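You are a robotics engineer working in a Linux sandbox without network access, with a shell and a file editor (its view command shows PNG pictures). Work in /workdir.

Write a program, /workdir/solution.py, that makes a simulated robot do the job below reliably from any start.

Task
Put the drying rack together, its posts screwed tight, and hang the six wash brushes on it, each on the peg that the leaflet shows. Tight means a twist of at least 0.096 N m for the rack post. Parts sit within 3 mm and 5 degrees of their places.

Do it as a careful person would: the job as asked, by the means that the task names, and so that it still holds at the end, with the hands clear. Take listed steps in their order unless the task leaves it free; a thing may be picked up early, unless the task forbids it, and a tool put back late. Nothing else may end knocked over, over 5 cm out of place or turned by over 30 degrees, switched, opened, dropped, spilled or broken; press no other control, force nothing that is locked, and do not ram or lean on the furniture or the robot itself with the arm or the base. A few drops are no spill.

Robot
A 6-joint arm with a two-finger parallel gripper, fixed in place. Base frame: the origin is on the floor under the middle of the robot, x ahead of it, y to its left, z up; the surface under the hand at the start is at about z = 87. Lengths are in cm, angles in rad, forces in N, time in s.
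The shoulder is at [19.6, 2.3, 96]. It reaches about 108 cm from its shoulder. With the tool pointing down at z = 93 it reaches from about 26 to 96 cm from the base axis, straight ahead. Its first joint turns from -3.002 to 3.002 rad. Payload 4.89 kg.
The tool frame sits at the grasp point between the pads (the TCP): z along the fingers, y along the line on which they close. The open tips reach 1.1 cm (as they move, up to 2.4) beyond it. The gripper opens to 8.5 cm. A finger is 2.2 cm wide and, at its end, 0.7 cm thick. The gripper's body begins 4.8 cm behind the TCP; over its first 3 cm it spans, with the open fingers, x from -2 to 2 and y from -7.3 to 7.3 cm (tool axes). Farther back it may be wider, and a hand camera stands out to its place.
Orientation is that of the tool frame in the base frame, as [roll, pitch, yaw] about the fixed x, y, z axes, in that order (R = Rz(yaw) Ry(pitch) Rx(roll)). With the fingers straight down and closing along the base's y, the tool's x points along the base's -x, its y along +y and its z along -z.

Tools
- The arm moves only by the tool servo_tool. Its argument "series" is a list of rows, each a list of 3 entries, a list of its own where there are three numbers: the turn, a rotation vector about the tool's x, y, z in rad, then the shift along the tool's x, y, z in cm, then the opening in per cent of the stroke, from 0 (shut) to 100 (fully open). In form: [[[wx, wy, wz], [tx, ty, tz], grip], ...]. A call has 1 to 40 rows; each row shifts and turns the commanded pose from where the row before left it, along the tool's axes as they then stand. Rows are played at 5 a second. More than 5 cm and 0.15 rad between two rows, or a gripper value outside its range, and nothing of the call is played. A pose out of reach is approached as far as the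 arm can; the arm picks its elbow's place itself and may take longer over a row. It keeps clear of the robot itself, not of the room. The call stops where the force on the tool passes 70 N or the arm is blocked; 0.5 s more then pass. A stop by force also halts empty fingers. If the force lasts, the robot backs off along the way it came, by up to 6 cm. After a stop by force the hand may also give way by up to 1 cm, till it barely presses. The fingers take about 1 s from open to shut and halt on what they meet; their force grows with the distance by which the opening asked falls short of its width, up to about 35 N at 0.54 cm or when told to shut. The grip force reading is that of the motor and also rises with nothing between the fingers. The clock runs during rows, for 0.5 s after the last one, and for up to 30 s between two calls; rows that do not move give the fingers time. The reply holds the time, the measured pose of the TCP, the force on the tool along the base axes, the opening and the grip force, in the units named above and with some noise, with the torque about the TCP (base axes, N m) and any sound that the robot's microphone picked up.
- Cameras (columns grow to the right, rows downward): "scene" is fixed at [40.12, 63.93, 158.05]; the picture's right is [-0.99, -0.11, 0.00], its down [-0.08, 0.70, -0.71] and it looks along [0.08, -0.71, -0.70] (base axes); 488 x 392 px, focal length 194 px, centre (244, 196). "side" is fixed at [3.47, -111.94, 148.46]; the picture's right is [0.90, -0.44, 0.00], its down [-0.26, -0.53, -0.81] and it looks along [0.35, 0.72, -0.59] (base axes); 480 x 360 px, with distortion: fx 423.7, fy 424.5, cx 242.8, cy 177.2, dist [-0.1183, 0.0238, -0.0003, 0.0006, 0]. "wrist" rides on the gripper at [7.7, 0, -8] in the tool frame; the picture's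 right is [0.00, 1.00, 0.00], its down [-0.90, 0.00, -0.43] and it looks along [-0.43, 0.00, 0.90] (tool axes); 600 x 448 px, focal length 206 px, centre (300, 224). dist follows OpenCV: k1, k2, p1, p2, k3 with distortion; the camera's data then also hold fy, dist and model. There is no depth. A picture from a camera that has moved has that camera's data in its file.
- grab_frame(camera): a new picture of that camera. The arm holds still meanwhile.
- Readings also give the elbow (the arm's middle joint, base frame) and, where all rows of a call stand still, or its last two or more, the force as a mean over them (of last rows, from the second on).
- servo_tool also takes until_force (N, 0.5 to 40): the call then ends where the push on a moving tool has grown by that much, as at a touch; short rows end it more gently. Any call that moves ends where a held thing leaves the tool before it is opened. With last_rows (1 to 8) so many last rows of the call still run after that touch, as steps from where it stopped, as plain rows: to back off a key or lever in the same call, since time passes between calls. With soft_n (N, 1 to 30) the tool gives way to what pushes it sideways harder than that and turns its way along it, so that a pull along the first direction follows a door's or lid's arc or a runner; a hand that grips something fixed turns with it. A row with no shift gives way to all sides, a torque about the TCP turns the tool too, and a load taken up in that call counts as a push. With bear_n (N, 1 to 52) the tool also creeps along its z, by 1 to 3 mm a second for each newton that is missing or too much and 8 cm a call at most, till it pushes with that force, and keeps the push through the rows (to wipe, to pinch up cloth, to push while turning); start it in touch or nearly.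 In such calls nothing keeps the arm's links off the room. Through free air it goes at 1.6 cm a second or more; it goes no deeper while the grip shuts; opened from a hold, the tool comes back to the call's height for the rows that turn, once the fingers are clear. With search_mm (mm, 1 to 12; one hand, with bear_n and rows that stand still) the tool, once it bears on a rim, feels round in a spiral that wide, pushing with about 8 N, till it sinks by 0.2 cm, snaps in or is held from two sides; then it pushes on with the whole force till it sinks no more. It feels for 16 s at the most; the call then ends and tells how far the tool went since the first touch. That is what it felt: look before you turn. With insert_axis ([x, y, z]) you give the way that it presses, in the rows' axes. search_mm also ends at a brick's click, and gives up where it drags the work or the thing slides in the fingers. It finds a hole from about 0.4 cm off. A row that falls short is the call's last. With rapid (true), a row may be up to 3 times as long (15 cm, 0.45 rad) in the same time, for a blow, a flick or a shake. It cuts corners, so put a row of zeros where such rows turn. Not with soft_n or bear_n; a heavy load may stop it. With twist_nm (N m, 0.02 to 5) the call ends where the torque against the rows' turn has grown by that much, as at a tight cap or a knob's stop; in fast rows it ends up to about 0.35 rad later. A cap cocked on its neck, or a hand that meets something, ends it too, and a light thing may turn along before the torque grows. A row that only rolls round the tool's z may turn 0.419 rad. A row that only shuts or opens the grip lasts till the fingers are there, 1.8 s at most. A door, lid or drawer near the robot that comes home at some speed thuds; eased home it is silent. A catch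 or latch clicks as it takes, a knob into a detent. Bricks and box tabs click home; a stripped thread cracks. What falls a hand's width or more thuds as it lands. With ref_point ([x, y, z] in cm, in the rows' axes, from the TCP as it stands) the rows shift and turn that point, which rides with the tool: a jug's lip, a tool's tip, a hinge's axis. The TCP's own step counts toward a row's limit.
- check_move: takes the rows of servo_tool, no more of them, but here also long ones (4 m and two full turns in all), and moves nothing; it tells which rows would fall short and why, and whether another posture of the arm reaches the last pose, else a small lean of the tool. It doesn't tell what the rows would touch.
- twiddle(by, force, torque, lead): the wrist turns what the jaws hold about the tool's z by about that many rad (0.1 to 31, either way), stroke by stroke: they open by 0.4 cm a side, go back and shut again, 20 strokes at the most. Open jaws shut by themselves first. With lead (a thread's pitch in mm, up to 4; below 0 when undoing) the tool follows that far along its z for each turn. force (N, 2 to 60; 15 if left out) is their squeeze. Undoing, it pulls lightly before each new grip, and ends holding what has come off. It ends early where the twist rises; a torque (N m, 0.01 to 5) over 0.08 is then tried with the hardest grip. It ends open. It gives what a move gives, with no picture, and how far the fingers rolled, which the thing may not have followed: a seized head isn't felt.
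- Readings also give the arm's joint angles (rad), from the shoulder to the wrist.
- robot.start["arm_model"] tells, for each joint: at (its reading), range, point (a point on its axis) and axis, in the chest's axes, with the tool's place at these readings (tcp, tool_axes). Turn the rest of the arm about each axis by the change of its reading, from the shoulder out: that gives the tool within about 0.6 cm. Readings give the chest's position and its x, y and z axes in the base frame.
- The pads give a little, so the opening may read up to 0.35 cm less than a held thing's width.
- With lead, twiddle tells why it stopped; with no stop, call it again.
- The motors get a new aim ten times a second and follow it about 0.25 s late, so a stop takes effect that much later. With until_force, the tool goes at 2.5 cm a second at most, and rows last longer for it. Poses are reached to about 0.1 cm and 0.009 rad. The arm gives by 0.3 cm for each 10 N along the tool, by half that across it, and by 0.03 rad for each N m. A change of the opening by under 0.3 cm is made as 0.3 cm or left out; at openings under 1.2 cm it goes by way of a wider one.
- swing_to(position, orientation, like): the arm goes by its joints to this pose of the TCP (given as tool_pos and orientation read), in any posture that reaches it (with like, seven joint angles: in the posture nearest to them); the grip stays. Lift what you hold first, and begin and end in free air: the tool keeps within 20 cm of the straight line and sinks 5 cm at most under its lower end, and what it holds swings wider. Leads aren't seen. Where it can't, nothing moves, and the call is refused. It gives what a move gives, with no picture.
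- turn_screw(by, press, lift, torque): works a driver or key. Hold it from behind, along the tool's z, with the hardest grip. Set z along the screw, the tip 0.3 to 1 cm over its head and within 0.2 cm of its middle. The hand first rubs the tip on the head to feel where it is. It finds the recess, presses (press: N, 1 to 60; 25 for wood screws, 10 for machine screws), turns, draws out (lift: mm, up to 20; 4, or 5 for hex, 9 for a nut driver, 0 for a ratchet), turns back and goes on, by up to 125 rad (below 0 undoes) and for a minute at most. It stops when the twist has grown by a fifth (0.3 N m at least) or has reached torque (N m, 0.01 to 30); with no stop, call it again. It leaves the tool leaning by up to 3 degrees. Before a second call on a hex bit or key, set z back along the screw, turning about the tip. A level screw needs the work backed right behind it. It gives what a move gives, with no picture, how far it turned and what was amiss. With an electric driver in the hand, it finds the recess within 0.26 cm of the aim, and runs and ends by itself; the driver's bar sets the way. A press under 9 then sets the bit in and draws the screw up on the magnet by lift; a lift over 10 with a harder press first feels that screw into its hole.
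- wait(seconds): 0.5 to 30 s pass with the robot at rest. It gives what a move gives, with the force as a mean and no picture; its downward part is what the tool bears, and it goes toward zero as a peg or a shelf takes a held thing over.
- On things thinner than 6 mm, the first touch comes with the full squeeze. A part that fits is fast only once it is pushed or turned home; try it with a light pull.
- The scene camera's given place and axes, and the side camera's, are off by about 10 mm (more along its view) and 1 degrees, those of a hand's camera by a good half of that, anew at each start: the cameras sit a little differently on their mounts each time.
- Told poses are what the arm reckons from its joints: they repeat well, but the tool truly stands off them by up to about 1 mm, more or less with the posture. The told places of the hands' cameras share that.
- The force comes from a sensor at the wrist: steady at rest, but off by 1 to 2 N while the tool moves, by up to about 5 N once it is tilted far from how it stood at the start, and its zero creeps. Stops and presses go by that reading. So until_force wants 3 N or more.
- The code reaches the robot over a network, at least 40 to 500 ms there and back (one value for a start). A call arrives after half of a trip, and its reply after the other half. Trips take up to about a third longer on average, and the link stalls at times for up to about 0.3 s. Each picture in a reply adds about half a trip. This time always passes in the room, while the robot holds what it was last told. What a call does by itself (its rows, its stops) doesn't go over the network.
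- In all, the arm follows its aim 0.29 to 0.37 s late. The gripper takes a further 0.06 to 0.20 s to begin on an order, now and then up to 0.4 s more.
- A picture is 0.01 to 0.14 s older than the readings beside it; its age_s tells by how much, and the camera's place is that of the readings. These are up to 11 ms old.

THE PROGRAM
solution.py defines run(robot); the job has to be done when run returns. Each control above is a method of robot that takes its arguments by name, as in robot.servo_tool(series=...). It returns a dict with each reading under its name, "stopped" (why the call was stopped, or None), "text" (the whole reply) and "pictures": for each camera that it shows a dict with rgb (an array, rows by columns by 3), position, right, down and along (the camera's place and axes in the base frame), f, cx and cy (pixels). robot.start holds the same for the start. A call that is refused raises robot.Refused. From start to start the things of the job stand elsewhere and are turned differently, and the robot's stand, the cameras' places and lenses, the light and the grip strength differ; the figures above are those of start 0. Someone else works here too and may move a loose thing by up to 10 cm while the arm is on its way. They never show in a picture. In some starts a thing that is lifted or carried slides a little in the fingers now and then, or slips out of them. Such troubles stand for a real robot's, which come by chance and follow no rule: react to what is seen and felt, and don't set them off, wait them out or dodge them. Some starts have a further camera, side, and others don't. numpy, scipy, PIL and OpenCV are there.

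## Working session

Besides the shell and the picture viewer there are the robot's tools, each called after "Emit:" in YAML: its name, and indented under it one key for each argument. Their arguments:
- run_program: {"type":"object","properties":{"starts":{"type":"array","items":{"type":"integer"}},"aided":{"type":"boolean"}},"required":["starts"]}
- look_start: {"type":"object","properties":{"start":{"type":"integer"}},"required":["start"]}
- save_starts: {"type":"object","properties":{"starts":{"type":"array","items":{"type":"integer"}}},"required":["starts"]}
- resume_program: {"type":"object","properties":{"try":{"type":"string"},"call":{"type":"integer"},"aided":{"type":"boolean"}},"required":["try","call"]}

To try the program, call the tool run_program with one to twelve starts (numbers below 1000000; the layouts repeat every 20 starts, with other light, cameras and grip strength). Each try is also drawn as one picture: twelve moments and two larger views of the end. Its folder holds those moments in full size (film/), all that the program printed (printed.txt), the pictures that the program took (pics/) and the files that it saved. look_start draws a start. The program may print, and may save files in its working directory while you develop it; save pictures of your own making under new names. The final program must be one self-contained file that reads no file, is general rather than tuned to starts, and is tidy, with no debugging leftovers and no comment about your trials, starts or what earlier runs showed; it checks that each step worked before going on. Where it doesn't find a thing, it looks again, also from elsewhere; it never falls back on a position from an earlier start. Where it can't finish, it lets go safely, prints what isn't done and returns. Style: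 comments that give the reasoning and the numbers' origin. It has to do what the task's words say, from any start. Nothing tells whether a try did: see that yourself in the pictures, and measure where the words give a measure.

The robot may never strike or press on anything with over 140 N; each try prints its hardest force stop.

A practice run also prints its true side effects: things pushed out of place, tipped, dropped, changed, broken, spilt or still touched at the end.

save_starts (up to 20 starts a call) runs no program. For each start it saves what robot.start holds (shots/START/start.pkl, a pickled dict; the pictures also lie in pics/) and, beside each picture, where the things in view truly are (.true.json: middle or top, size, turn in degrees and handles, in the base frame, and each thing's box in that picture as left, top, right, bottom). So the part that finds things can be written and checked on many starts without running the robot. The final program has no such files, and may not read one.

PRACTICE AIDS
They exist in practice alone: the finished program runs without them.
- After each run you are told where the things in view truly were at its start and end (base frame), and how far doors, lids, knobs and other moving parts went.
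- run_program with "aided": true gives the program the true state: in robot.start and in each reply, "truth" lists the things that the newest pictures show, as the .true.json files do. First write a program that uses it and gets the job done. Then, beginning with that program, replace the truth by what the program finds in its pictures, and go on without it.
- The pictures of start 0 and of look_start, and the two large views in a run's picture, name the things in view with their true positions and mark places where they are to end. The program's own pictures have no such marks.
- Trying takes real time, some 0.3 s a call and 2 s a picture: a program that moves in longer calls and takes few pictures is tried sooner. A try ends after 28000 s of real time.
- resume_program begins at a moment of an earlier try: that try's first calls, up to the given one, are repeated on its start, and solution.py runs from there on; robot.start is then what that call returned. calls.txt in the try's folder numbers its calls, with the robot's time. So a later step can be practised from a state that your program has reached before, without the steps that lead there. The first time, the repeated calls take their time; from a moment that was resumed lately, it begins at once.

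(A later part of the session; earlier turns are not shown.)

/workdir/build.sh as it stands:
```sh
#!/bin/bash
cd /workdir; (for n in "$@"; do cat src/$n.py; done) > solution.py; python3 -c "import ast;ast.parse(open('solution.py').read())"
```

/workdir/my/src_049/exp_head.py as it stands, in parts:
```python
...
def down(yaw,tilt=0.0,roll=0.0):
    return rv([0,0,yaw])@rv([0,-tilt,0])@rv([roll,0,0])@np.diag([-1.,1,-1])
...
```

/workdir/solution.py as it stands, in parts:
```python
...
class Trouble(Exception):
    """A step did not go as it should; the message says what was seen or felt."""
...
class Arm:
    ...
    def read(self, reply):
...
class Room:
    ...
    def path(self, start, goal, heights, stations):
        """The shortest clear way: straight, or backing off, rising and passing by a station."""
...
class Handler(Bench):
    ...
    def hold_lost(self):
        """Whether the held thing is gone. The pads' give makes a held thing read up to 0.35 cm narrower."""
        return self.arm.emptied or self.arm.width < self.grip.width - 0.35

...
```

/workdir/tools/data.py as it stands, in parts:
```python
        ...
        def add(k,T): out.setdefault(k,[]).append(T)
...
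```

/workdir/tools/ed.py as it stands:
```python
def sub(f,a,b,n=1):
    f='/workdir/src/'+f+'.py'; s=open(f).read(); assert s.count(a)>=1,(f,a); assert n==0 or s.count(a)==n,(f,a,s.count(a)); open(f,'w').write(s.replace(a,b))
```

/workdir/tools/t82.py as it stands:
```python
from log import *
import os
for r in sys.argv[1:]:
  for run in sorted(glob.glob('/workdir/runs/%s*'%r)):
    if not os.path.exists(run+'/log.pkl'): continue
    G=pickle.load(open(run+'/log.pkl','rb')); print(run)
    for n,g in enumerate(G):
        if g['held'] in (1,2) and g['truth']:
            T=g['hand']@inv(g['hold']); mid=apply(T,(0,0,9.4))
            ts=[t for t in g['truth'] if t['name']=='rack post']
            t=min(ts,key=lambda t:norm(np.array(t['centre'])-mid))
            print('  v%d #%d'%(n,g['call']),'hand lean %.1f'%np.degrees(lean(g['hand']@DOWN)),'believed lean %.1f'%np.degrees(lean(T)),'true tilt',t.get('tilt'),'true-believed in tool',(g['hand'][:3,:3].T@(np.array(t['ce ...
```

```bash
cd /workdir && python3 tools/t82.py 052; grep -v "      fit" runs/052_start330/printed.txt | cut -c1-170 | head -80
```

```text
/workdir/runs/052_start330
  v1 #12 hand lean 0.2 believed lean 0.1 true tilt 0 true-believed in tool [0.05 0.04 2.11] true in tool [0.02 0.07 7.6 ]
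  v2 #14 hand lean 1.7 believed lean 0.2 true tilt 1 true-believed in tool [-0.1  -0.06  0.06] true in tool [ 0.02 -0.01  7.6 ]
  v3 #16 hand lean 0.8 believed lean 0.1 true tilt 0 true-believed in tool [ 0.08 -0.05 -0.  ] true in tool [0.04 0.   7.56]
  v6 #36 hand lean 0.3 believed lean 0.2 true tilt 0 true-believed in tool [-0.1   0.08  2.08] true in tool [-0.13  0.02  7.59]
  v7 #38 hand lean 0.2 believed lean 0.3 true tilt 0 true-believed in tool [-0.04 -0.01  0.23] true in tool [-0.14  0.01  7.61]
  v8 #40 hand lean 0.0 believed lean 0.2 true tilt 0 true-believed in tool [-0.08 -0.05  0.22] true in tool [-0.18 -0.03  7.62]
  v9 #42 hand lean 0.0 believed lean 0.3 true tilt 0 true-believed in tool [-0.01  0.01  0.15] true in tool [-0.12  0.02  7.57]
== right post #0 cpu 1
    #1 servo t138 2  [76.55, -35.35, 96.49] F [-0.6, 0.4, -0.3] w 3.59  
    #2 servo t144 27  [76.81, 0.22, 110.43] F [-0.6, -0.2, 0.2] w 3.59  
    #3 view 0
    #4 servo t146 3  [76.95, 0.1, 109.44] F [-0.4, 0.1, 0.8] w 3.59  
    #5 servo t149 14 {'until_force': 6.0} [76.89, 0.09, 103.16] F [-0.3, 0.3, 0.2] w 3.59  
    #6 servo t151 2  [76.89, 0.09, 103.16] F [-0.3, 0.2, 0.2] w 1.95  
    #7 servo t152 2  [76.89, 0.09, 103.16] F [-0.2, 0.1, 0.2] w 2.83  
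    #8 servo t154 4  [76.88, 0.13, 105.18] F [-0.2, 0.0, -0.1] w 2.83  
    #9 servo t156 2  [76.88, 0.13, 105.18] F [-0.5, 0.2, 0.2] w 1.95  
    #10 servo t157 5  [76.89, 0.04, 107.7] F [0.1, 0.3, -0.9] w 1.95  
    #11 servo t164 27  [79.1, -37.39, 107.6] F [0.1, 0.3, -0.3] w 1.95  
    #12 view 1
    #13 servo t165 2  [80.49, -37.38, 108.2] F [-0.4, 0.4, -0.6] w 1.95  
    #14 view 2
    #15 servo t167 2  [80.44, -37.37, 108.16] F [0.1, 0.3, -0.4] w 1.95  
    #16 view 3
    #17 servo t169 2  [80.48, -37.35, 108.21] F [0.5, -0.1, -0.6] w 1.95  
      offset [ 0.044 -0.017  2.192]
      offset [ 0.044 -0.017  2.192]
      offset [ 0.044 -0.017  2.192]
    #18 servo t173 15 {'until_force': 9.0} [80.59, -37.34, 106.4] F [0.2, -0.4, 0.6] w 1.95 stopped in row 14: the force on the tool changed by as much as was ask 
      offset [0.03  0.177 0.382]
    #19 servo t174 2  [80.5, -37.36, 106.39] F [-0.2, 0.0, 0.1] w 2.83  
    #20 servo t175 2  [80.51, -37.35, 106.4] F [-0.3, 0.4, 0.1] w 2.83  
    #21 twidd t244 0 {'by': 31, 'force': 25, 'torque': 0.15, 'lead': 1.0} [80.67, -37.37, 106.16] F [0.2, -0.1, 0.5] w 2.96  [('fingers rolled', '18.85'), ('strokes', '7'
    #22 twidd t281 0 {'by': 31, 'force': 25, 'torque': 0.15, 'lead': 1.0} [80.66, -37.38, 106.08] F [-0.1, 0.6, 0.5] w 2.96 the twist at the wrist rose to the torque aske
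    #23 servo t282 2  [80.66, -37.38, 106.08] F [-0.1, 0.6, 0.4] w 3.64  
    #24 servo t285 7  [80.59, -37.39, 111.7] F [0.1, 1.0, -0.5] w 3.64  
    #25 servo t290 21  [74.82, -37.79, 113.35] F [0.6, -0.3, -0.6] w 3.64  
    #26 view 4
== left post #26 cpu 4
    #27 servo t296 26  [80.2, 5.67, 110.38] F [0.2, 0.1, 0.1] w 3.64  
    #28 view 5
    #29 servo t298 3  [80.37, 5.5, 109.45] F [0.1, 0.4, 0.3] w 3.64  
    #30 servo t301 14 {'until_force': 6.0} [80.38, 5.47, 103.17] F [0.1, 0.8, 0.2] w 3.64  
    #31 servo t303 2  [80.37, 5.48, 103.18] F [-0.1, 0.7, 0.7] w 2.0  
    #32 servo t304 2  [80.37, 5.48, 103.19] F [0.2, 0.6, 0.2] w 2.83  
    #33 servo t306 4  [80.39, 5.47, 105.19] F [0.0, 0.4, 0.0] w 2.83  
    #34 servo t307 2  [80.39, 5.47, 105.19] F [0.0, 0.2, -0.1] w 2.0  
    #35 servo t309 5  [80.37, 5.46, 107.69] F [-0.4, 0.1, -1.2] w 2.0  
    #36 view 6
    #37 servo t311 4  [80.39, 5.46, 109.61] F [0.4, 0.3, -1.2] w 2.0  
    #38 view 7
    #39 servo t318 27  [79.53, -22.17, 109.52] F [0.0, 0.2, -0.8] w 2.0  
    #40 view 8
    #41 servo t320 2  [81.11, -22.18, 108.07] F [-0.3, 0.3, -0.5] w 2.0  
    #42 view 9
    #43 servo t322 2  [81.12, -22.23, 108.11] F [-0.5, 0.5, -0.1] w 2.0  
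      offset [ 0.045 -0.005  2.204]
      offset [ 0.045 -0.005  2.204]
      offset [ 0.045 -0.005  2.204]
    #44 servo t326 15 {'until_force': 9.0} [81.15, -22.23, 106.41] F [0.4, 0.0, 0.8] w 2.0 stopped in row 14: the force on the tool changed by as much as was ask 
      offset [0.044 0.025 0.504]
    #45 servo t327 2  [81.15, -22.23, 106.41] F [-0.1, 0.1, 0.1] w 2.83  
    #46 servo t328 2  [81.19, -22.15, 106.4] F [0.2, 0.2, -0.1] w 2.83  
    #47 twidd t396 0 {'by': 31, 'force': 25, 'torque': 0.15, 'lead': 1.0} [81.27, -22.15, 106.16] F [0.6, 0.4, 0.2] w 2.96  [('fingers rolled', '19.373'), ('strokes', '7'
    #48 twidd t434 0 {'by': 31, 'force': 25, 'torque': 0.15, 'lead': 1.0} [81.27, -22.16, 106.11] F [0.0, -0.2, 0.4] w 2.96 the twist at the wrist rose to the torque aske
    #49 servo t435 2  [81.27, -22.16, 106.11] F [-0.2, -0.3, 0.0] w 3.64  
    #50 servo t437 7  [81.27, -22.16, 111.64] F [0.6, 0.1, 0.2] w 3.64  
    #51 servo t442 20  [75.66, -23.62, 113.44] F [1.2, -0.2, 0.0] w 3.64  
    #52 view 10
                                                                                                                                                                          

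cpu 7
```

```bash
cd /workdir && cat > tools/tidy.sh <<'E'
#!/bin/bash
cd /workdir && ./build.sh a_geom b_arm c_vision c_search d_parts e_room f_bench g_job && awk 'length>120{print FILENAME": "FNR}' solution.py; python3 - <<'P'
import ast,re,collections
s=open('/workdir/solution.py').read()
t=ast.parse(s)
words=collections.Counter(re.findall(r'[A-Za-z_]\w*',s))
names=set()
for n in ast.walk(t):
    if isinstance(n,(ast.FunctionDef,ast.ClassDef)): names.add(n.name)
    if isinstance(n,ast.Name) and isinstance(n.ctx,ast.Store): names.add(n.id)
    if isinstance(n,ast.Attribute) and isinstance(n.ctx,ast.Store): names.add(n.attr)
    if isinstance(n,ast.alias): names.add(n.asname or n.name)
print('once:',[n for n in names if words[n]<2],'odd:',[l for l in s.splitlines() if re.search(r'truth|open\(|pickle|TODO|debug|start \d|layout',l)],len(s.splitlines()))
P
md5sum solution.py
E
chmod +x tools/tidy.sh; python3 - <<'E'
import sys; sys.path.insert(0,'/workdir/tools')
import os; os.chdir('/workdir/tools')
from ed import sub
sub('g_job','''        """See how the thing sits in the fingers: it can slide along the pads and turn between them."""
        if self.hold_lost():
            raise Trouble("it slipped out of the fingers")
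        # So near the camera a long slide is beyond a fit's reach: it is tried step by step, straight down.
''','''        """See how the thing sits in the fingers: it can slide along the pads and turn between them.
        So near the camera a long slide is beyond one fit's reach, and is tried step by step downward."""
        if self.hold_lost():
            raise Trouble("it slipped out of the fingers")
''')
E
tools/tidy.sh; cp solution.py my/final_053.py; rm -rf my/src_053; cp -r src my/src_053; timeout 200 python3 tools/dry.py 0 16 | cut -c1-150
```

```text
once: [] odd: [] 2072
a5a263b1276219672302ddbe387fecfd  solution.py
0 rows 1528 cpu 7 short -1.7 cal8 post:g1 rail:g1 bad  near 
   black brush: the black brush does not hang square x1
16 rows 1954 cpu 26 short -0.8 cal8 base->[-2.  -2.5] -0.10 dish:g24 dish:g16 base->[ -9.  -10.5] 0.00 post:g1 rail:g16 yell:g18 gree:g18 blue:g18 bad
   black brush: the black brush does not hang square x1
```

Emit:
run_program:
  starts: [339,340,341,342,343,344]
  aided: false

```text
start 339: the program ran to its end; ended at 726 s after 283 calls; force stops 0; side effects: none; picture: runs/053_start339/film.png
truly, at the start (base frame, cm): drying rack base middle [50.1, -58.6, 88.6], turned 91.0 degrees; drip dish middle [37.7, -54.5, 87.8], turned -62.0 degrees; drip dish middle [36.0, -68.5, 87.8], turned -63.0 degrees; peg rail middle [26.5, -64.5, 87.8], turned -92.0 degrees; red wash brush middle [33.2, -36.7, 88.5], turned -84.0 degrees; yellow wash brush middle [32.1, -24.5, 88.5], turned -84.0 degrees; green wash brush middle [34.6, -44.8, 88.5], turned -84.0 degrees; blue wash brush middle [32.9, -28.5, 88.5], turned -84.0 degrees; white wash brush middle [34.5, -40.7, 88.5], turned -84.0 degrees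; black wash brush middle [33.8, -32.6, 88.5], turned -84.0 degrees; rack post middle [48.3, -29.7, 97.6], turned -99.0 degrees; rack post middle [47.4, -36.1, 97.6], turned -99.0 degrees; brush rest middle [34.2, -34.6, 87.6], turned -84.0 degrees; post holder middle [47.8, -32.9, 88.1], turned -99.0 degrees; lid middle [62.0, -29.0, 103.7], turned -180.0 degrees; glass storage jar middle [62.0, -29.0, 95.2], turned -180.0 degrees
truly, at the end (base frame, cm): drying rack base middle [49.6, -58.5, 88.6], turned -89.0 degrees; drip dish middle [47.8, -52.7, 89.1], turned -89.0 degrees; drip dish middle [48.0, -64.3, 89.1], turned -89.0 degrees; peg rail middle [50.5, -58.5, 106.6], turned -89.0 degrees; red wash brush middle [49.1, -49.0, 99.6], turned -89.0 degrees; yellow wash brush middle [49.1, -52.8, 99.8], turned -90.0 degrees; green wash brush middle [49.2, -56.5, 100.0], turned -89.0 degrees; blue wash brush middle [49.3, -60.4, 100.2], turned -89.0 degrees; white wash brush middle [49.4, -64.1, 100.4], turned -89.0 degrees; black wash brush middle [49.2, -67.9, 100.6], turned -90.0 degrees; rack post middle [52.0, -50.8, 98.4], turned 87.0 degrees; rack post middle [52.2, -66.0, 98.4], turned 82.0 degrees; drying rack leaflet middle [67.3, -61.5, 100.3], turned -90.0 degrees; lid middle [62.0, -29.0, 103.7], turned -180.0 degrees; brush rest middle [34.2, -34.6, 87.6], turned -84.0 degrees; post holder middle [47.8, -32.9, 88.1], turned -99.0 degrees
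truly, parts that move: art cupboard drawer slides from 0 (shut) to 445 (open) mm: 0 at the start, 0 to 0 on the way, 0 at the end
The rack is built, and the brushes hang on it.

start 340: the program ran to its end; ended at 710 s after 250 calls; force stops 0; side effects: none; picture: runs/053_start340/film.png
truly, at the start (base frame, cm): drying rack base middle [46.4, -61.9, 88.6], turned -89.0 degrees; drip dish middle [36.7, -56.6, 87.8], turned -89.0 degrees; drip dish middle [36.4, -69.5, 87.8], turned -88.0 degrees; peg rail middle [27.7, -60.9, 87.8], turned -86.0 degrees; red wash brush middle [30.3, -35.8, 88.5], turned -87.0 degrees; yellow wash brush middle [29.9, -23.5, 88.5], turned -87.0 degrees; green wash brush middle [31.0, -44.0, 88.5], turned -87.0 degrees; blue wash brush middle [30.5, -27.6, 88.5], turned -87.0 degrees; white wash brush middle [31.3, -39.9, 88.5], turned -87.0 degrees; black wash brush middle [31.1, -31.7, 88.5], turned -87.0 degrees; rack post middle [47.8, -29.8, 97.6], turned -86.0 degrees; rack post middle [48.2, -36.2, 97.6], turned -86.0 degrees; brush rest middle [31.4, -33.7, 87.6], turned -87.0 degrees; lid middle [62.0, -29.0, 103.7], turned 180.0 degrees; post holder middle [48.0, -33.0, 88.1], turned -86.0 degrees; glass storage jar middle [62.0, -29.0, 95.2], turned 180.0 degrees
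truly, at the end (base frame, cm): drying rack base middle [46.3, -61.9, 88.6], turned -89.0 degrees; drip dish middle [44.6, -56.2, 89.1], turned -89.0 degrees; drip dish middle [44.7, -67.7, 89.1], turned -89.0 degrees; peg rail middle [47.2, -61.9, 106.6], turned -89.0 degrees; red wash brush middle [45.8, -52.4, 99.6], turned -89.0 degrees; yellow wash brush middle [45.9, -56.2, 99.8], turned -89.0 degrees; green wash brush middle [45.9, -59.9, 100.0], turned -90.0 degrees; blue wash brush middle [46.0, -63.8, 100.2], turned -90.0 degrees; white wash brush middle [46.1, -67.7, 100.5], turned -90.0 degrees; black wash brush middle [46.1, -71.3, 100.6], turned -90.0 degrees; rack post middle [48.7, -54.3, 98.4], turned 107.0 degrees; rack post middle [48.9, -69.5, 98.4], turned 103.0 degrees; drying rack leaflet middle [64.0, -57.6, 100.3], turned -90.0 degrees; dropper middle [40.0, -83.0, 87.7], turned -160.0 degrees; brush rest middle [31.4, -33.7, 87.6], turned -87.0 degrees; post holder middle [48.0, -33.0, 88.1], turned -86.0 degrees
truly, parts that move: art cupboard drawer slides from 0 (shut) to 445 (open) mm: 0 at the start, 0 to 0 on the way, 0 at the end
The rack is built, and the brushes hang on it.

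start 341: the program ran to its end; ended at 724 s after 271 calls; force stops 0; side effects: none; picture: runs/053_start341/film.png
truly, at the start (base frame, cm): drying rack base middle [43.5, -54.7, 88.6], turned -89.0 degrees; drip dish middle [32.7, -51.1, 87.8], turned -77.0 degrees; drip dish middle [30.1, -66.1, 87.8], turned -98.0 degrees; peg rail middle [20.7, -55.8, 87.8], turned -94.0 degrees; red wash brush middle [26.5, -31.8, 88.5], turned -94.0 degrees; yellow wash brush middle [27.6, -19.6, 88.5], turned -94.0 degrees; green wash brush middle [26.3, -40.0, 88.5], turned -94.0 degrees; blue wash brush middle [27.7, -23.7, 88.5], turned -94.0 degrees; white wash brush middle [27.0, -36.0, 88.5], turned -94.0 degrees; black wash brush middle [27.8, -27.8, 88.5], turned -94.0 degrees; rack post middle [40.7, -25.4, 97.6], turned -73.0 degrees; rack post middle [42.6, -31.5, 97.6], turned -73.0 degrees; brush rest middle [27.8, -29.9, 87.6], turned -94.0 degrees; lid middle [57.0, -24.0, 103.7], turned 180.0 degrees; post holder middle [41.7, -28.5, 88.1], turned -73.0 degrees; drying rack leaflet middle [60.9, -59.1, 100.3], turned -87.0 degrees
truly, at the end (base frame, cm): drying rack base middle [43.5, -54.7, 88.6], turned -89.0 degrees; drip dish middle [41.8, -48.9, 89.1], turned -89.0 degrees; drip dish middle [41.9, -60.6, 89.1], turned -89.0 degrees; peg rail middle [44.4, -54.7, 106.6], turned -89.0 degrees; red wash brush middle [42.9, -45.2, 99.6], turned -88.0 degrees; yellow wash brush middle [43.1, -49.0, 99.8], turned -89.0 degrees; green wash brush middle [43.1, -52.8, 100.0], turned -89.0 degrees; blue wash brush middle [43.2, -56.6, 100.2], turned -89.0 degrees; white wash brush middle [43.3, -60.4, 100.4], turned -89.0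 degrees; black wash brush middle [43.3, -64.1, 100.6], turned -89.0 degrees; rack post middle [45.9, -47.1, 98.4], turned 115.0 degrees; rack post middle [46.1, -62.3, 98.4], turned 114.0 degrees; drying rack leaflet middle [60.9, -59.1, 100.3], turned -87.0 degrees; lid middle [57.0, -24.0, 103.7], turned 180.0 degrees; post holder middle [41.7, -28.5, 88.1], turned -73.0 degrees; brush rest middle [27.8, -29.9, 87.6], turned -94.0 degrees
truly, parts that move: art cupboard drawer slides from 0 (shut) to 445 (open) mm: 0 at the start, 0 to 0 on the way, 0 at the end
rail: it slipped out of the fingers
white brush: the arm did not get through: it fell 1.2 cm short
white brush: the arm did not get through: it fell 5.0 cm short
The rack is built, and the brushes hang on it.

start 342: the program ran to its end; ended at 769 s after 271 calls; force stops 0; side effects: none; picture: runs/053_start342/film.png
truly, at the start (base frame, cm): drying rack base middle [54.7, -66.8, 88.6], turned -96.0 degrees; drip dish middle [43.3, -60.8, 87.8], turned -103.0 degrees; drip dish middle [44.8, -73.8, 87.8], turned -92.0 degrees; peg rail middle [32.7, -66.9, 87.8], turned -89.0 degrees; red wash brush middle [36.2, -38.1, 88.5], turned -102.0 degrees; yellow wash brush middle [38.9, -26.1, 88.5], turned -102.0 degrees; green wash brush middle [34.9, -46.2, 88.5], turned -102.0 degrees; blue wash brush middle [38.5, -30.2, 88.5], turned -102.0 degrees; white wash brush middle [36.2, -42.2, 88.5], turned -102.0 degrees; black wash brush middle [38.1, -34.2, 88.5], turned -102.0 degrees; rack post middle [55.0, -39.7, 97.6], turned -117.0 degrees; rack post middle [52.1, -45.4, 97.6], turned -117.0 degrees; lid middle [67.0, -34.0, 103.7], turned 180.0 degrees; glass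 storage jar middle [67.0, -34.0, 95.2], turned 180.0 degrees; brush rest middle [37.8, -36.3, 87.6], turned -102.0 degrees; post holder middle [53.6, -42.6, 88.1], turned -117.0 degrees
truly, at the end (base frame, cm): drying rack base middle [47.3, -63.0, 88.6], turned -96.0 degrees; drip dish middle [46.2, -57.1, 89.1], turned -96.0 degrees; drip dish middle [45.0, -68.6, 89.1], turned -96.0 degrees; peg rail middle [48.2, -63.1, 106.6], turned -96.0 degrees; red wash brush middle [47.9, -53.5, 99.6], turned -96.0 degrees; yellow wash brush middle [47.6, -57.3, 99.8], turned -96.0 degrees; green wash brush middle [47.2, -61.2, 100.1], turned -96.0 degrees; blue wash brush middle [46.8, -64.9, 100.2], turned -96.0 degrees; white wash brush middle [46.5, -68.6, 100.4], turned -96.0 degrees; black wash brush middle [46.1, -72.5, 100.6], turned -96.0 degrees; rack post middle [50.6, -55.7, 98.4], turned 66.0 degrees; rack post middle [49.1, -70.8, 98.4], turned 65.0 degrees; post holder middle [53.6, -42.6, 88.1], turned -117.0 degrees; brush rest middle [37.8, -36.3, 87.6], turned -102.0 degrees; drying rack leaflet middle [72.2, -66.5, 100.3], turned -90.0 degrees; lid middle [67.0, -34.0, 103.7], turned 180.0 degrees
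truly, parts that move: art cupboard drawer slides from 0 (shut) to 445 (open) mm: 0 at the start, 0 to 0 on the way, 0 at the end
The rack is built, and the brushes hang on it.

start 343: the program ran to its end; ended at 739 s after 268 calls; force stops 0; side effects: none; picture: runs/053_start343/film.png
truly, at the start (base frame, cm): drying rack base middle [47.2, -70.2, 88.6], turned -99.0 degrees; drip dish middle [35.9, -57.8, 87.8], turned -96.0 degrees; drip dish middle [35.7, -74.0, 87.8], turned -83.0 degrees; peg rail middle [27.8, -73.6, 87.8], turned -89.0 degrees; red wash brush middle [32.6, -40.4, 88.5], turned -89.0 degrees; yellow wash brush middle [32.7, -28.1, 88.5], turned -89.0 degrees; green wash brush middle [33.1, -48.6, 88.5], turned -89.0 degrees; blue wash brush middle [33.1, -32.2, 88.5], turned -89.0 degrees; white wash brush middle [33.5, -44.5, 88.5], turned -89.0 degrees; black wash brush middle [33.6, -36.3, 88.5], turned -89.0 degrees; rack post middle [45.3, -34.3, 97.6], turned -86.0 degrees; rack post middle [45.7, -40.7, 97.6], turned -86.0 degrees; brush rest middle [33.8, -38.3, 87.6], turned -89.0 degrees
truly, at the end (base frame, cm): drying rack base middle [44.7, -65.0, 88.6], turned -100.0 degrees; drip dish middle [44.0, -59.1, 89.1], turned -100.0 degrees; drip dish middle [42.0, -70.4, 89.1], turned -100.0 degrees; peg rail middle [45.5, -65.2, 106.6], turned -100.0 degrees; red wash brush middle [46.1, -55.6, 99.6], turned -100.0 degrees; yellow wash brush middle [45.4, -59.4, 99.8], turned -100.0 degrees; green wash brush middle [44.8, -63.2, 100.0], turned -100.0 degrees; blue wash brush middle [43.9, -66.9, 100.2], turned -100.0 degrees; white wash brush middle [43.4, -70.5, 100.4], turned -100.0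 degrees; black wash brush middle [42.7, -74.2, 100.6], turned -100.0 degrees; rack post middle [48.5, -58.0, 98.4], turned 88.0 degrees; rack post middle [45.8, -73.0, 98.4], turned 88.0 degrees; drying rack leaflet middle [66.0, -66.9, 100.3], turned -91.0 degrees; brush rest middle [33.8, -38.3, 87.6], turned -89.0 degrees; post holder middle [45.5, -37.5, 88.1], turned -86.0 degrees; lid middle [62.0, -34.0, 103.7], turned -180.0 degrees
The rack is built, and the brushes hang on it.

start 344: the program ran to its end; ended at 801 s after 261 calls; force stops 0; side effects: none; picture: runs/053_start344/film.png
truly, at the start (base frame, cm): drying rack base middle [47.4, -58.2, 88.6], turned -85.0 degrees; drip dish middle [37.1, -51.6, 87.8], turned -91.0 degrees; drip dish middle [36.5, -64.7, 87.8], turned -98.0 degrees; peg rail middle [26.8, -62.0, 87.8], turned -97.0 degrees; red wash brush middle [33.2, -29.7, 88.5], turned -80.0 degrees; yellow wash brush middle [31.3, -17.6, 88.5], turned -80.0 degrees; green wash brush middle [34.9, -37.7, 88.5], turned -80.0 degrees; blue wash brush middle [32.4, -21.5, 88.5], turned -80.0 degrees; white wash brush middle [34.6, -33.6, 88.5], turned -80.0 degrees; black wash brush middle [33.5, -25.5, 88.5], turned -80.0 degrees; rack post middle [50.1, -23.7, 97.6], turned -106.0 degrees; rack post middle [48.4, -29.9, 97.6], turned -106.0 degrees; brush rest middle [34.0, -27.5, 87.6], turned -80.0 degrees; post holder middle [49.3, -26.8, 88.1], turned -106.0 degrees; lid middle [62.0, -24.0, 103.7], turned -180.0 degrees; drying rack leaflet middle [66.4, -57.1, 100.3], turned -92.0 degrees
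truly, at the end (base frame, cm): drying rack base middle [47.5, -58.1, 88.6], turned -85.0 degrees; drip dish middle [45.3, -52.6, 89.1], turned -85.0 degrees; drip dish middle [46.3, -64.1, 89.1], turned -85.0 degrees; peg rail middle [48.4, -58.1, 106.6], turned -85.0 degrees; red wash brush middle [46.3, -48.7, 99.6], turned -85.0 degrees; yellow wash brush middle [46.7, -52.5, 99.8], turned -85.0 degrees; green wash brush middle [46.9, -56.3, 100.0], turned -85.0 degrees; blue wash brush middle [47.2, -60.1, 100.2], turned -85.0 degrees; white wash brush middle [47.8, -63.8, 100.4], turned -85.0 degrees; black wash brush middle [47.8, -67.6, 100.6], turned -85.0 degrees; rack post middle [49.3, -50.4, 98.4], turned 86.0 degrees; rack post middle [50.6, -65.5, 98.4], turned 80.0 degrees; drying rack leaflet middle [66.4, -57.1, 100.3], turned -92.0 degrees; dropper middle [40.0, -78.0, 87.7], turned -160.0 degrees; brush rest middle [34.0, -27.5, 87.6], turned -80.0 degrees; lid middle [62.0, -24.0, 103.7], turned -180.0 degrees
truly, parts that move: art cupboard drawer slides from 0 (shut) to 445 (open) mm: 0 at the start, 0 to 0 on the way, 0 at the end
The rack is built, and the brushes hang on it.
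```

```bash
cd /workdir && md5sum solution.py my/final_053.py && ls runs | tail -20 && ls runs/053_start341 && grep -n "" runs/053_start341/printed.txt | tail -30
```

```text
a5a263b1276219672302ddbe387fecfd  solution.py
a5a263b1276219672302ddbe387fecfd  my/final_053.py
046_start314
047_start314
048_start318
049_start330
049_start331
049_start333
049_start334
049_start335
049_start338
050_start330
051_start330
051_start331
051_start334
052_start330
053_start339
053_start340
053_start341
053_start342
053_start343
053_start344
calls.txt
film
film.png
pics
printed.txt
solution.py
1:rail: it slipped out of the fingers
2:white brush: the arm did not get through: it fell 1.2 cm short
3:white brush: the arm did not get through: it fell 5.0 cm short
4:The rack is built, and the brushes hang on it.
```

```bash
cd /workdir && wc -l runs/053_start341/calls.txt && tail -150 runs/053_start341/calls.txt | cut -c1-220
```

```text
271 runs/053_start341/calls.txt
122 458.8 s servo_tool
123 458.9 s grab_frame
124 469.0 s servo_tool
125 469.1 s grab_frame
126 473.0 s servo_tool
127 473.1 s grab_frame
128 477.3 s servo_tool
129 477.4 s grab_frame
130 478.9 s servo_tool
131 481.7 s servo_tool
132 483.4 s servo_tool
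133 484.9 s servo_tool
134 485.0 s grab_frame
135 487.1 s servo_tool
136 489.7 s servo_tool
137 489.8 s grab_frame
138 492.1 s servo_tool
139 492.2 s grab_frame
140 494.1 s servo_tool
141 498.3 s servo_tool
142 500.9 s servo_tool
143 502.4 s servo_tool
144 504.3 s servo_tool
145 504.4 s grab_frame
146 506.5 s servo_tool
147 513.3 s servo_tool
148 513.4 s grab_frame
149 514.9 s servo_tool
150 517.8 s servo_tool
151 519.5 s servo_tool
152 521.0 s servo_tool
153 521.1 s grab_frame
154 525.9 s servo_tool
155 526.0 s grab_frame
156 527.8 s servo_tool
157 527.9 s grab_frame
158 529.6 s servo_tool
159 533.2 s servo_tool
160 534.7 s servo_tool
161 536.3 s servo_tool
162 538.4 s servo_tool
163 538.5 s grab_frame
164 543.4 s servo_tool
165 543.5 s grab_frame
166 545.0 s servo_tool
167 547.8 s servo_tool
168 549.5 s servo_tool
169 551.0 s servo_tool
170 551.1 s grab_frame
171 556.2 s servo_tool
172 556.3 s grab_frame
173 558.1 s servo_tool
174 558.2 s grab_frame
175 560.1 s servo_tool
176 561.2 s servo_tool
177 562.4 s servo_tool
178 565.9 s servo_tool
179 567.4 s servo_tool
180 568.9 s servo_tool
181 571.1 s servo_tool
182 571.1 s grab_frame
183 578.4 s servo_tool
184 578.5 s grab_frame
185 580.0 s servo_tool
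186 582.7 s servo_tool
187 584.5 s servo_tool
188 586.0 s servo_tool
189 586.1 s grab_frame
190 592.2 s servo_tool
191 592.3 s grab_frame
192 594.0 s servo_tool
193 594.1 s grab_frame
194 595.8 s servo_tool
195 599.4 s servo_tool
196 600.9 s servo_tool
197 602.2 s servo_tool
198 604.4 s servo_tool
199 604.4 s grab_frame
200 609.4 s servo_tool
201 609.5 s grab_frame
202 610.9 s servo_tool
203 613.6 s servo_tool
204 615.4 s servo_tool
205 616.9 s servo_tool
206 617.0 s grab_frame
207 621.8 s servo_tool
208 621.9 s grab_frame
209 623.6 s servo_tool
210 623.7 s grab_frame
211 625.5 s servo_tool
212 626.6 s servo_tool
213 630.1 s servo_tool
214 631.7 s servo_tool
215 633.2 s servo_tool
216 635.4 s servo_tool
217 635.5 s grab_frame
218 638.4 s servo_tool
219 639.3 s servo_tool
220 644.1 s servo_tool
221 645.8 s servo_tool
222 645.9 s grab_frame
223 647.4 s servo_tool
224 649.9 s servo_tool
225 651.7 s servo_tool
226 653.2 s servo_tool
227 653.3 s grab_frame
228 658.6 s servo_tool
229 658.7 s grab_frame
230 660.5 s servo_tool
231 660.6 s grab_frame
232 662.4 s servo_tool
233 665.9 s servo_tool
234 667.4 s servo_tool
235 669.0 s servo_tool
236 671.1 s servo_tool
237 671.2 s grab_frame
238 676.4 s servo_tool
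239 676.5 s grab_frame
240 678.0 s servo_tool
241 680.5 s servo_tool
242 682.3 s servo_tool
243 683.9 s servo_tool
244 684.0 s grab_frame
245 689.1 s servo_tool
246 689.2 s grab_frame
247 691.0 s servo_tool
248 691.1 s grab_frame
249 692.8 s servo_tool
250 693.9 s servo_tool
251 697.4 s servo_tool
252 699.0 s servo_tool
253 700.3 s servo_tool
254 702.4 s servo_tool
255 702.5 s grab_frame
256 704.1 s servo_tool
257 704.2 s grab_frame
258 705.9 s servo_tool
259 706.0 s grab_frame
260 707.8 s servo_tool
261 707.8 s grab_frame
262 709.6 s servo_tool
263 709.7 s grab_frame
264 711.4 s servo_tool
265 711.5 s grab_frame
266 713.3 s servo_tool
267 713.4 s grab_frame
268 720.8 s servo_tool
269 720.9 s grab_frame
270 723.5 s servo_tool
271 723.6 s grab_frame
```

```bash
cd /workdir && cat src/b_arm.py
```

```text
# ---------------------------------------------------------------------------------------------
# The arm: kinematics, and moves given as poses in the base frame.
# ---------------------------------------------------------------------------------------------
class Trouble(Exception):
    """A step did not go as it should; the message says what was seen or felt."""


class Missing(Trouble):
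    """A thing was looked for all over the desk, and not found."""


class Chain:
    """The six joints, in the posture that the arm starts in: elbow up, wrist not flipped."""

    def __init__(self, start):
        model = start["arm_model"]
        point = np.array(model["point"], float) + start["chest position"]
        axis = np.array(model["axis"], float)
        across = axis[1]

        def in_plane(v):
            return norm(v - across * (v @ across))

        wrist = point[5] + axis[5] * ((point[6] - point[5]) @ axis[5])
        self.foot = point[0]
        self.upper, self.fore = in_plane(point[3] - point[1]), in_plane(point[4] - point[3])
        self.elbow_side = (point[3] - point[0]) @ across
        self.wrist_side = (wrist - point[0]) @ across
        self.wrist_link = in_plane(wrist - point[4])
        self.hand = norm(np.array(model["tcp"]) + start["chest position"] - wrist)
        self.low, self.high = np.array(model["range"], float)[[0, 1, 3, 4, 5, 6]].T

    def joints(self, T):
        """The joint angles for a pose of the TCP, or None where the arm is too short."""
        z = T[:3, 2]
        wrist = T[:3, 3] - self.hand * z - self.foot
        radius = np.hypot(wrist[0], wrist[1])
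        if radius < self.wrist_side + 1:
            return None
        q1 = np.arctan2(wrist[1], wrist[0]) - np.arcsin(self.wrist_side / radius)
        out, across = self._plane(q1)
        q5 = np.arccos(np.clip(-z @ across, -1, 1))
        link = unit(np.cross(z, across))
        ahead, up = (wrist - self.wrist_link * link) @ out, (wrist - self.wrist_link * link)[2]
        bend = (ahead ** 2 + up ** 2 - self.upper ** 2 - self.fore ** 2) / (2 * self.upper * self.fore)
        if abs(bend) > 1:
            return None
        q3 = np.arccos(bend)
        q2 = np.arctan2(ahead, up) - np.arctan2(self.fore * np.sin(q3), self.upper + self.fore * bend)
        q4 = q2 + q3 - np.arctan2(-link[2], link @ out)
        q6 = np.arctan2(np.cross(-link, T[:3, 0]) @ z, -link @ T[:3, 0])
        return np.array([q1, q2, q3, q4, q5, q6])

    def spare(self, q):
        """How far the joint nearest to its limit is from it."""
        return -1.0 if q is None else min((q - self.low).min(), (self.high - q).min())

    def radius(self, z):
        """How far from the foot the tool gets pointing down at height z, with the elbow bent by 0.4 rad."""
        stretch = np.cos(0.4 / 2) * (self.upper + self.fore)
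        return np.hypot(np.sqrt(stretch ** 2 - (z + self.hand - self.foot[2]) ** 2) + self.wrist_link, self.wrist_side)

    def turn(self, q):
        """The tool's axes at these joint angles."""
        out, across = self._plane(q[0])
        pitch = q[1] + q[2] - q[3]
        link = np.cos(pitch) * out - np.sin(pitch) * Z
        z = np.sin(q[4]) * np.cross(across, link) - np.cos(q[4]) * across
        x = -np.cos(q[5]) * link - np.sin(q[5]) * np.cross(z, link)
        return np.c_[x, np.cross(z, x), z]

    def spheres(self, T, q):
        """Rows of x, y, z and radius that cover the forearm and the wrist."""
        out, across = self._plane(q[0])
        wrist = T[:3, 3] - self.hand * T[:3, 2]
        middle = wrist - self.wrist_link * unit(np.cross(T[:3, 2], across))
        fore_end = middle - (self.wrist_side - self.elbow_side) * across
        elbow = self.foot + self.upper * (np.sin(q[1]) * out + np.cos(q[1]) * Z) + self.elbow_side * across
        links = ((wrist, middle, 3), (middle, fore_end, 4), (fore_end, elbow, 9))
        centres = np.vstack([np.linspace(a, b, count) for a, b, count in links])
        return np.c_[centres, np.full(len(centres), 5.8)]

    @staticmethod
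    def _plane(q1):
        return np.array([np.cos(q1), np.sin(q1), 0]), np.array([-np.sin(q1), np.cos(q1), 0])


STROKE = 8.5  # cm between the open fingers


class Arm:
    """Keeps the readings and the commanded pose, from which the rows of each call go on."""

    def __init__(self, robot):
        self.robot = robot
        self.chain = Chain(robot.start)
        self.read(robot.start)
        self.aim = self.T.copy()
        self.opening = min(100 * self.width / STROKE, 100.0)

    def read(self, reply):
        self.reply = reply
        self.T = pose(reply["tool_pos"], Rotation.from_euler("xyz", reply["orientation"]).as_matrix())
        self.force = np.array(reply["contact_force"], float)
        self.width = float(reply["grip_width"])
        self.stopped = reply.get("stopped") or ""
        self.emptied = "left the tool" in self.stopped
        return reply

    def adopt(self, reply):
        """Take the readings of a call that moved the commanded pose by itself."""
        self.read(reply)
        self.aim = self.T.copy()
        return reply

    def play(self, poses, settle=1, **options):
        """Go through these poses, one a row. True unless the call was stopped."""
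        rows = []
        for T in list(poses) + [poses[-1] if len(poses) else self.aim] * settle:
            step = step_between(self.aim, T)
            rows.append([step[3:].tolist(), step[:3].tolist(), self.opening])
            self.aim = T
        for first in range(0, len(rows), 40):
            self.read(self.robot.servo_tool(series=rows[first:first + 40], **options))
            if self.stopped:
                self.aim = self.T.copy()
                if self.emptied:
                    raise Trouble("it slipped out of the fingers")
                return False
        return True

    def way(self, start, goal, stride=3.0, swing=0.12):
        """Poses along the straight line, turning the way round that the last joint allows."""
        a, b = self.chain.joints(start), self.chain.joints(goal)
        step = step_between(start, goal)
        if a is None or b is None or (norm(step[3:]) < 0.3 and abs(b[5] - a[5]) < np.pi):
            def turn(s):
                return (start @ nudge(step * s))[:3, :3]
        else:
            def turn(s):
                return self.chain.turn(a + (b - a) * s)
        fine = Rotation.from_matrix([turn(s) for s in np.linspace(0, 1, 13)])
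        angle = 12 * (fine[:-1].inv() * fine[1:]).magnitude().max()
        count = int(np.ceil(max(apart(start, goal) / stride, angle / swing, 1)))
        return [pose(start[:3, 3] + (goal[:3, 3] - start[:3, 3]) * s, turn(s))
                for s in np.arange(1, count) / count] + [goal]

    def route(self, goals, **pace):
        poses = [self.aim]
        for goal in goals:
            poses += self.way(poses[-1], goal, **pace)
        return poses[1:]

    def go(self, *goals, **pace):
        """A move through free air. If it meets something, the hand goes a little way back."""
        poses = [self.aim] + self.route(goals, **pace)
        if not self.play(poses[1:]) or apart(self.T, goals[-1]) > 0.6:
            why = self.stopped or "it fell %.1f cm short" % apart(self.T, goals[-1])
            self.aim = self.T.copy()
            if norm(self.force) > 20 or "force" in why:
                off = [norm(step_between(self.T, T) * (1, 1, 1, 20, 20, 20)) for T in poses]  # the hand is 20 cm long
                came = poses[:1 + int(np.argmin(off))]
                self.play(self.route(came[-2:][::-1], stride=1.0))
            raise Trouble("the arm did not get through: %s" % why.split(";")[0])
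        # The arm stands within half a step (0.05 cm, 0.0045 rad) of its aim. Any more is sag or
        # drift, which the next move is to make good.
        gap, turn = self.T[:3, 3] - self.aim[:3, 3], step_between(self.aim, self.T)[3:]
        self.aim = pose(gap - np.clip(gap, -0.06, 0.06)) @ self.aim @ spin(turn - np.clip(turn, -0.006, 0.006), 1)

    def feel(self, goal, force, stride=0.3):
        """A slow move that ends at a touch. True if it touched."""
        return not self.play(self.route([goal], stride=stride, swing=0.03), until_force=force)

    def fingers(self, width):
        self.opening = float(np.clip(100 * width / STROKE, 0, 100))
        self.play([], settle=2)
        return self.width
```

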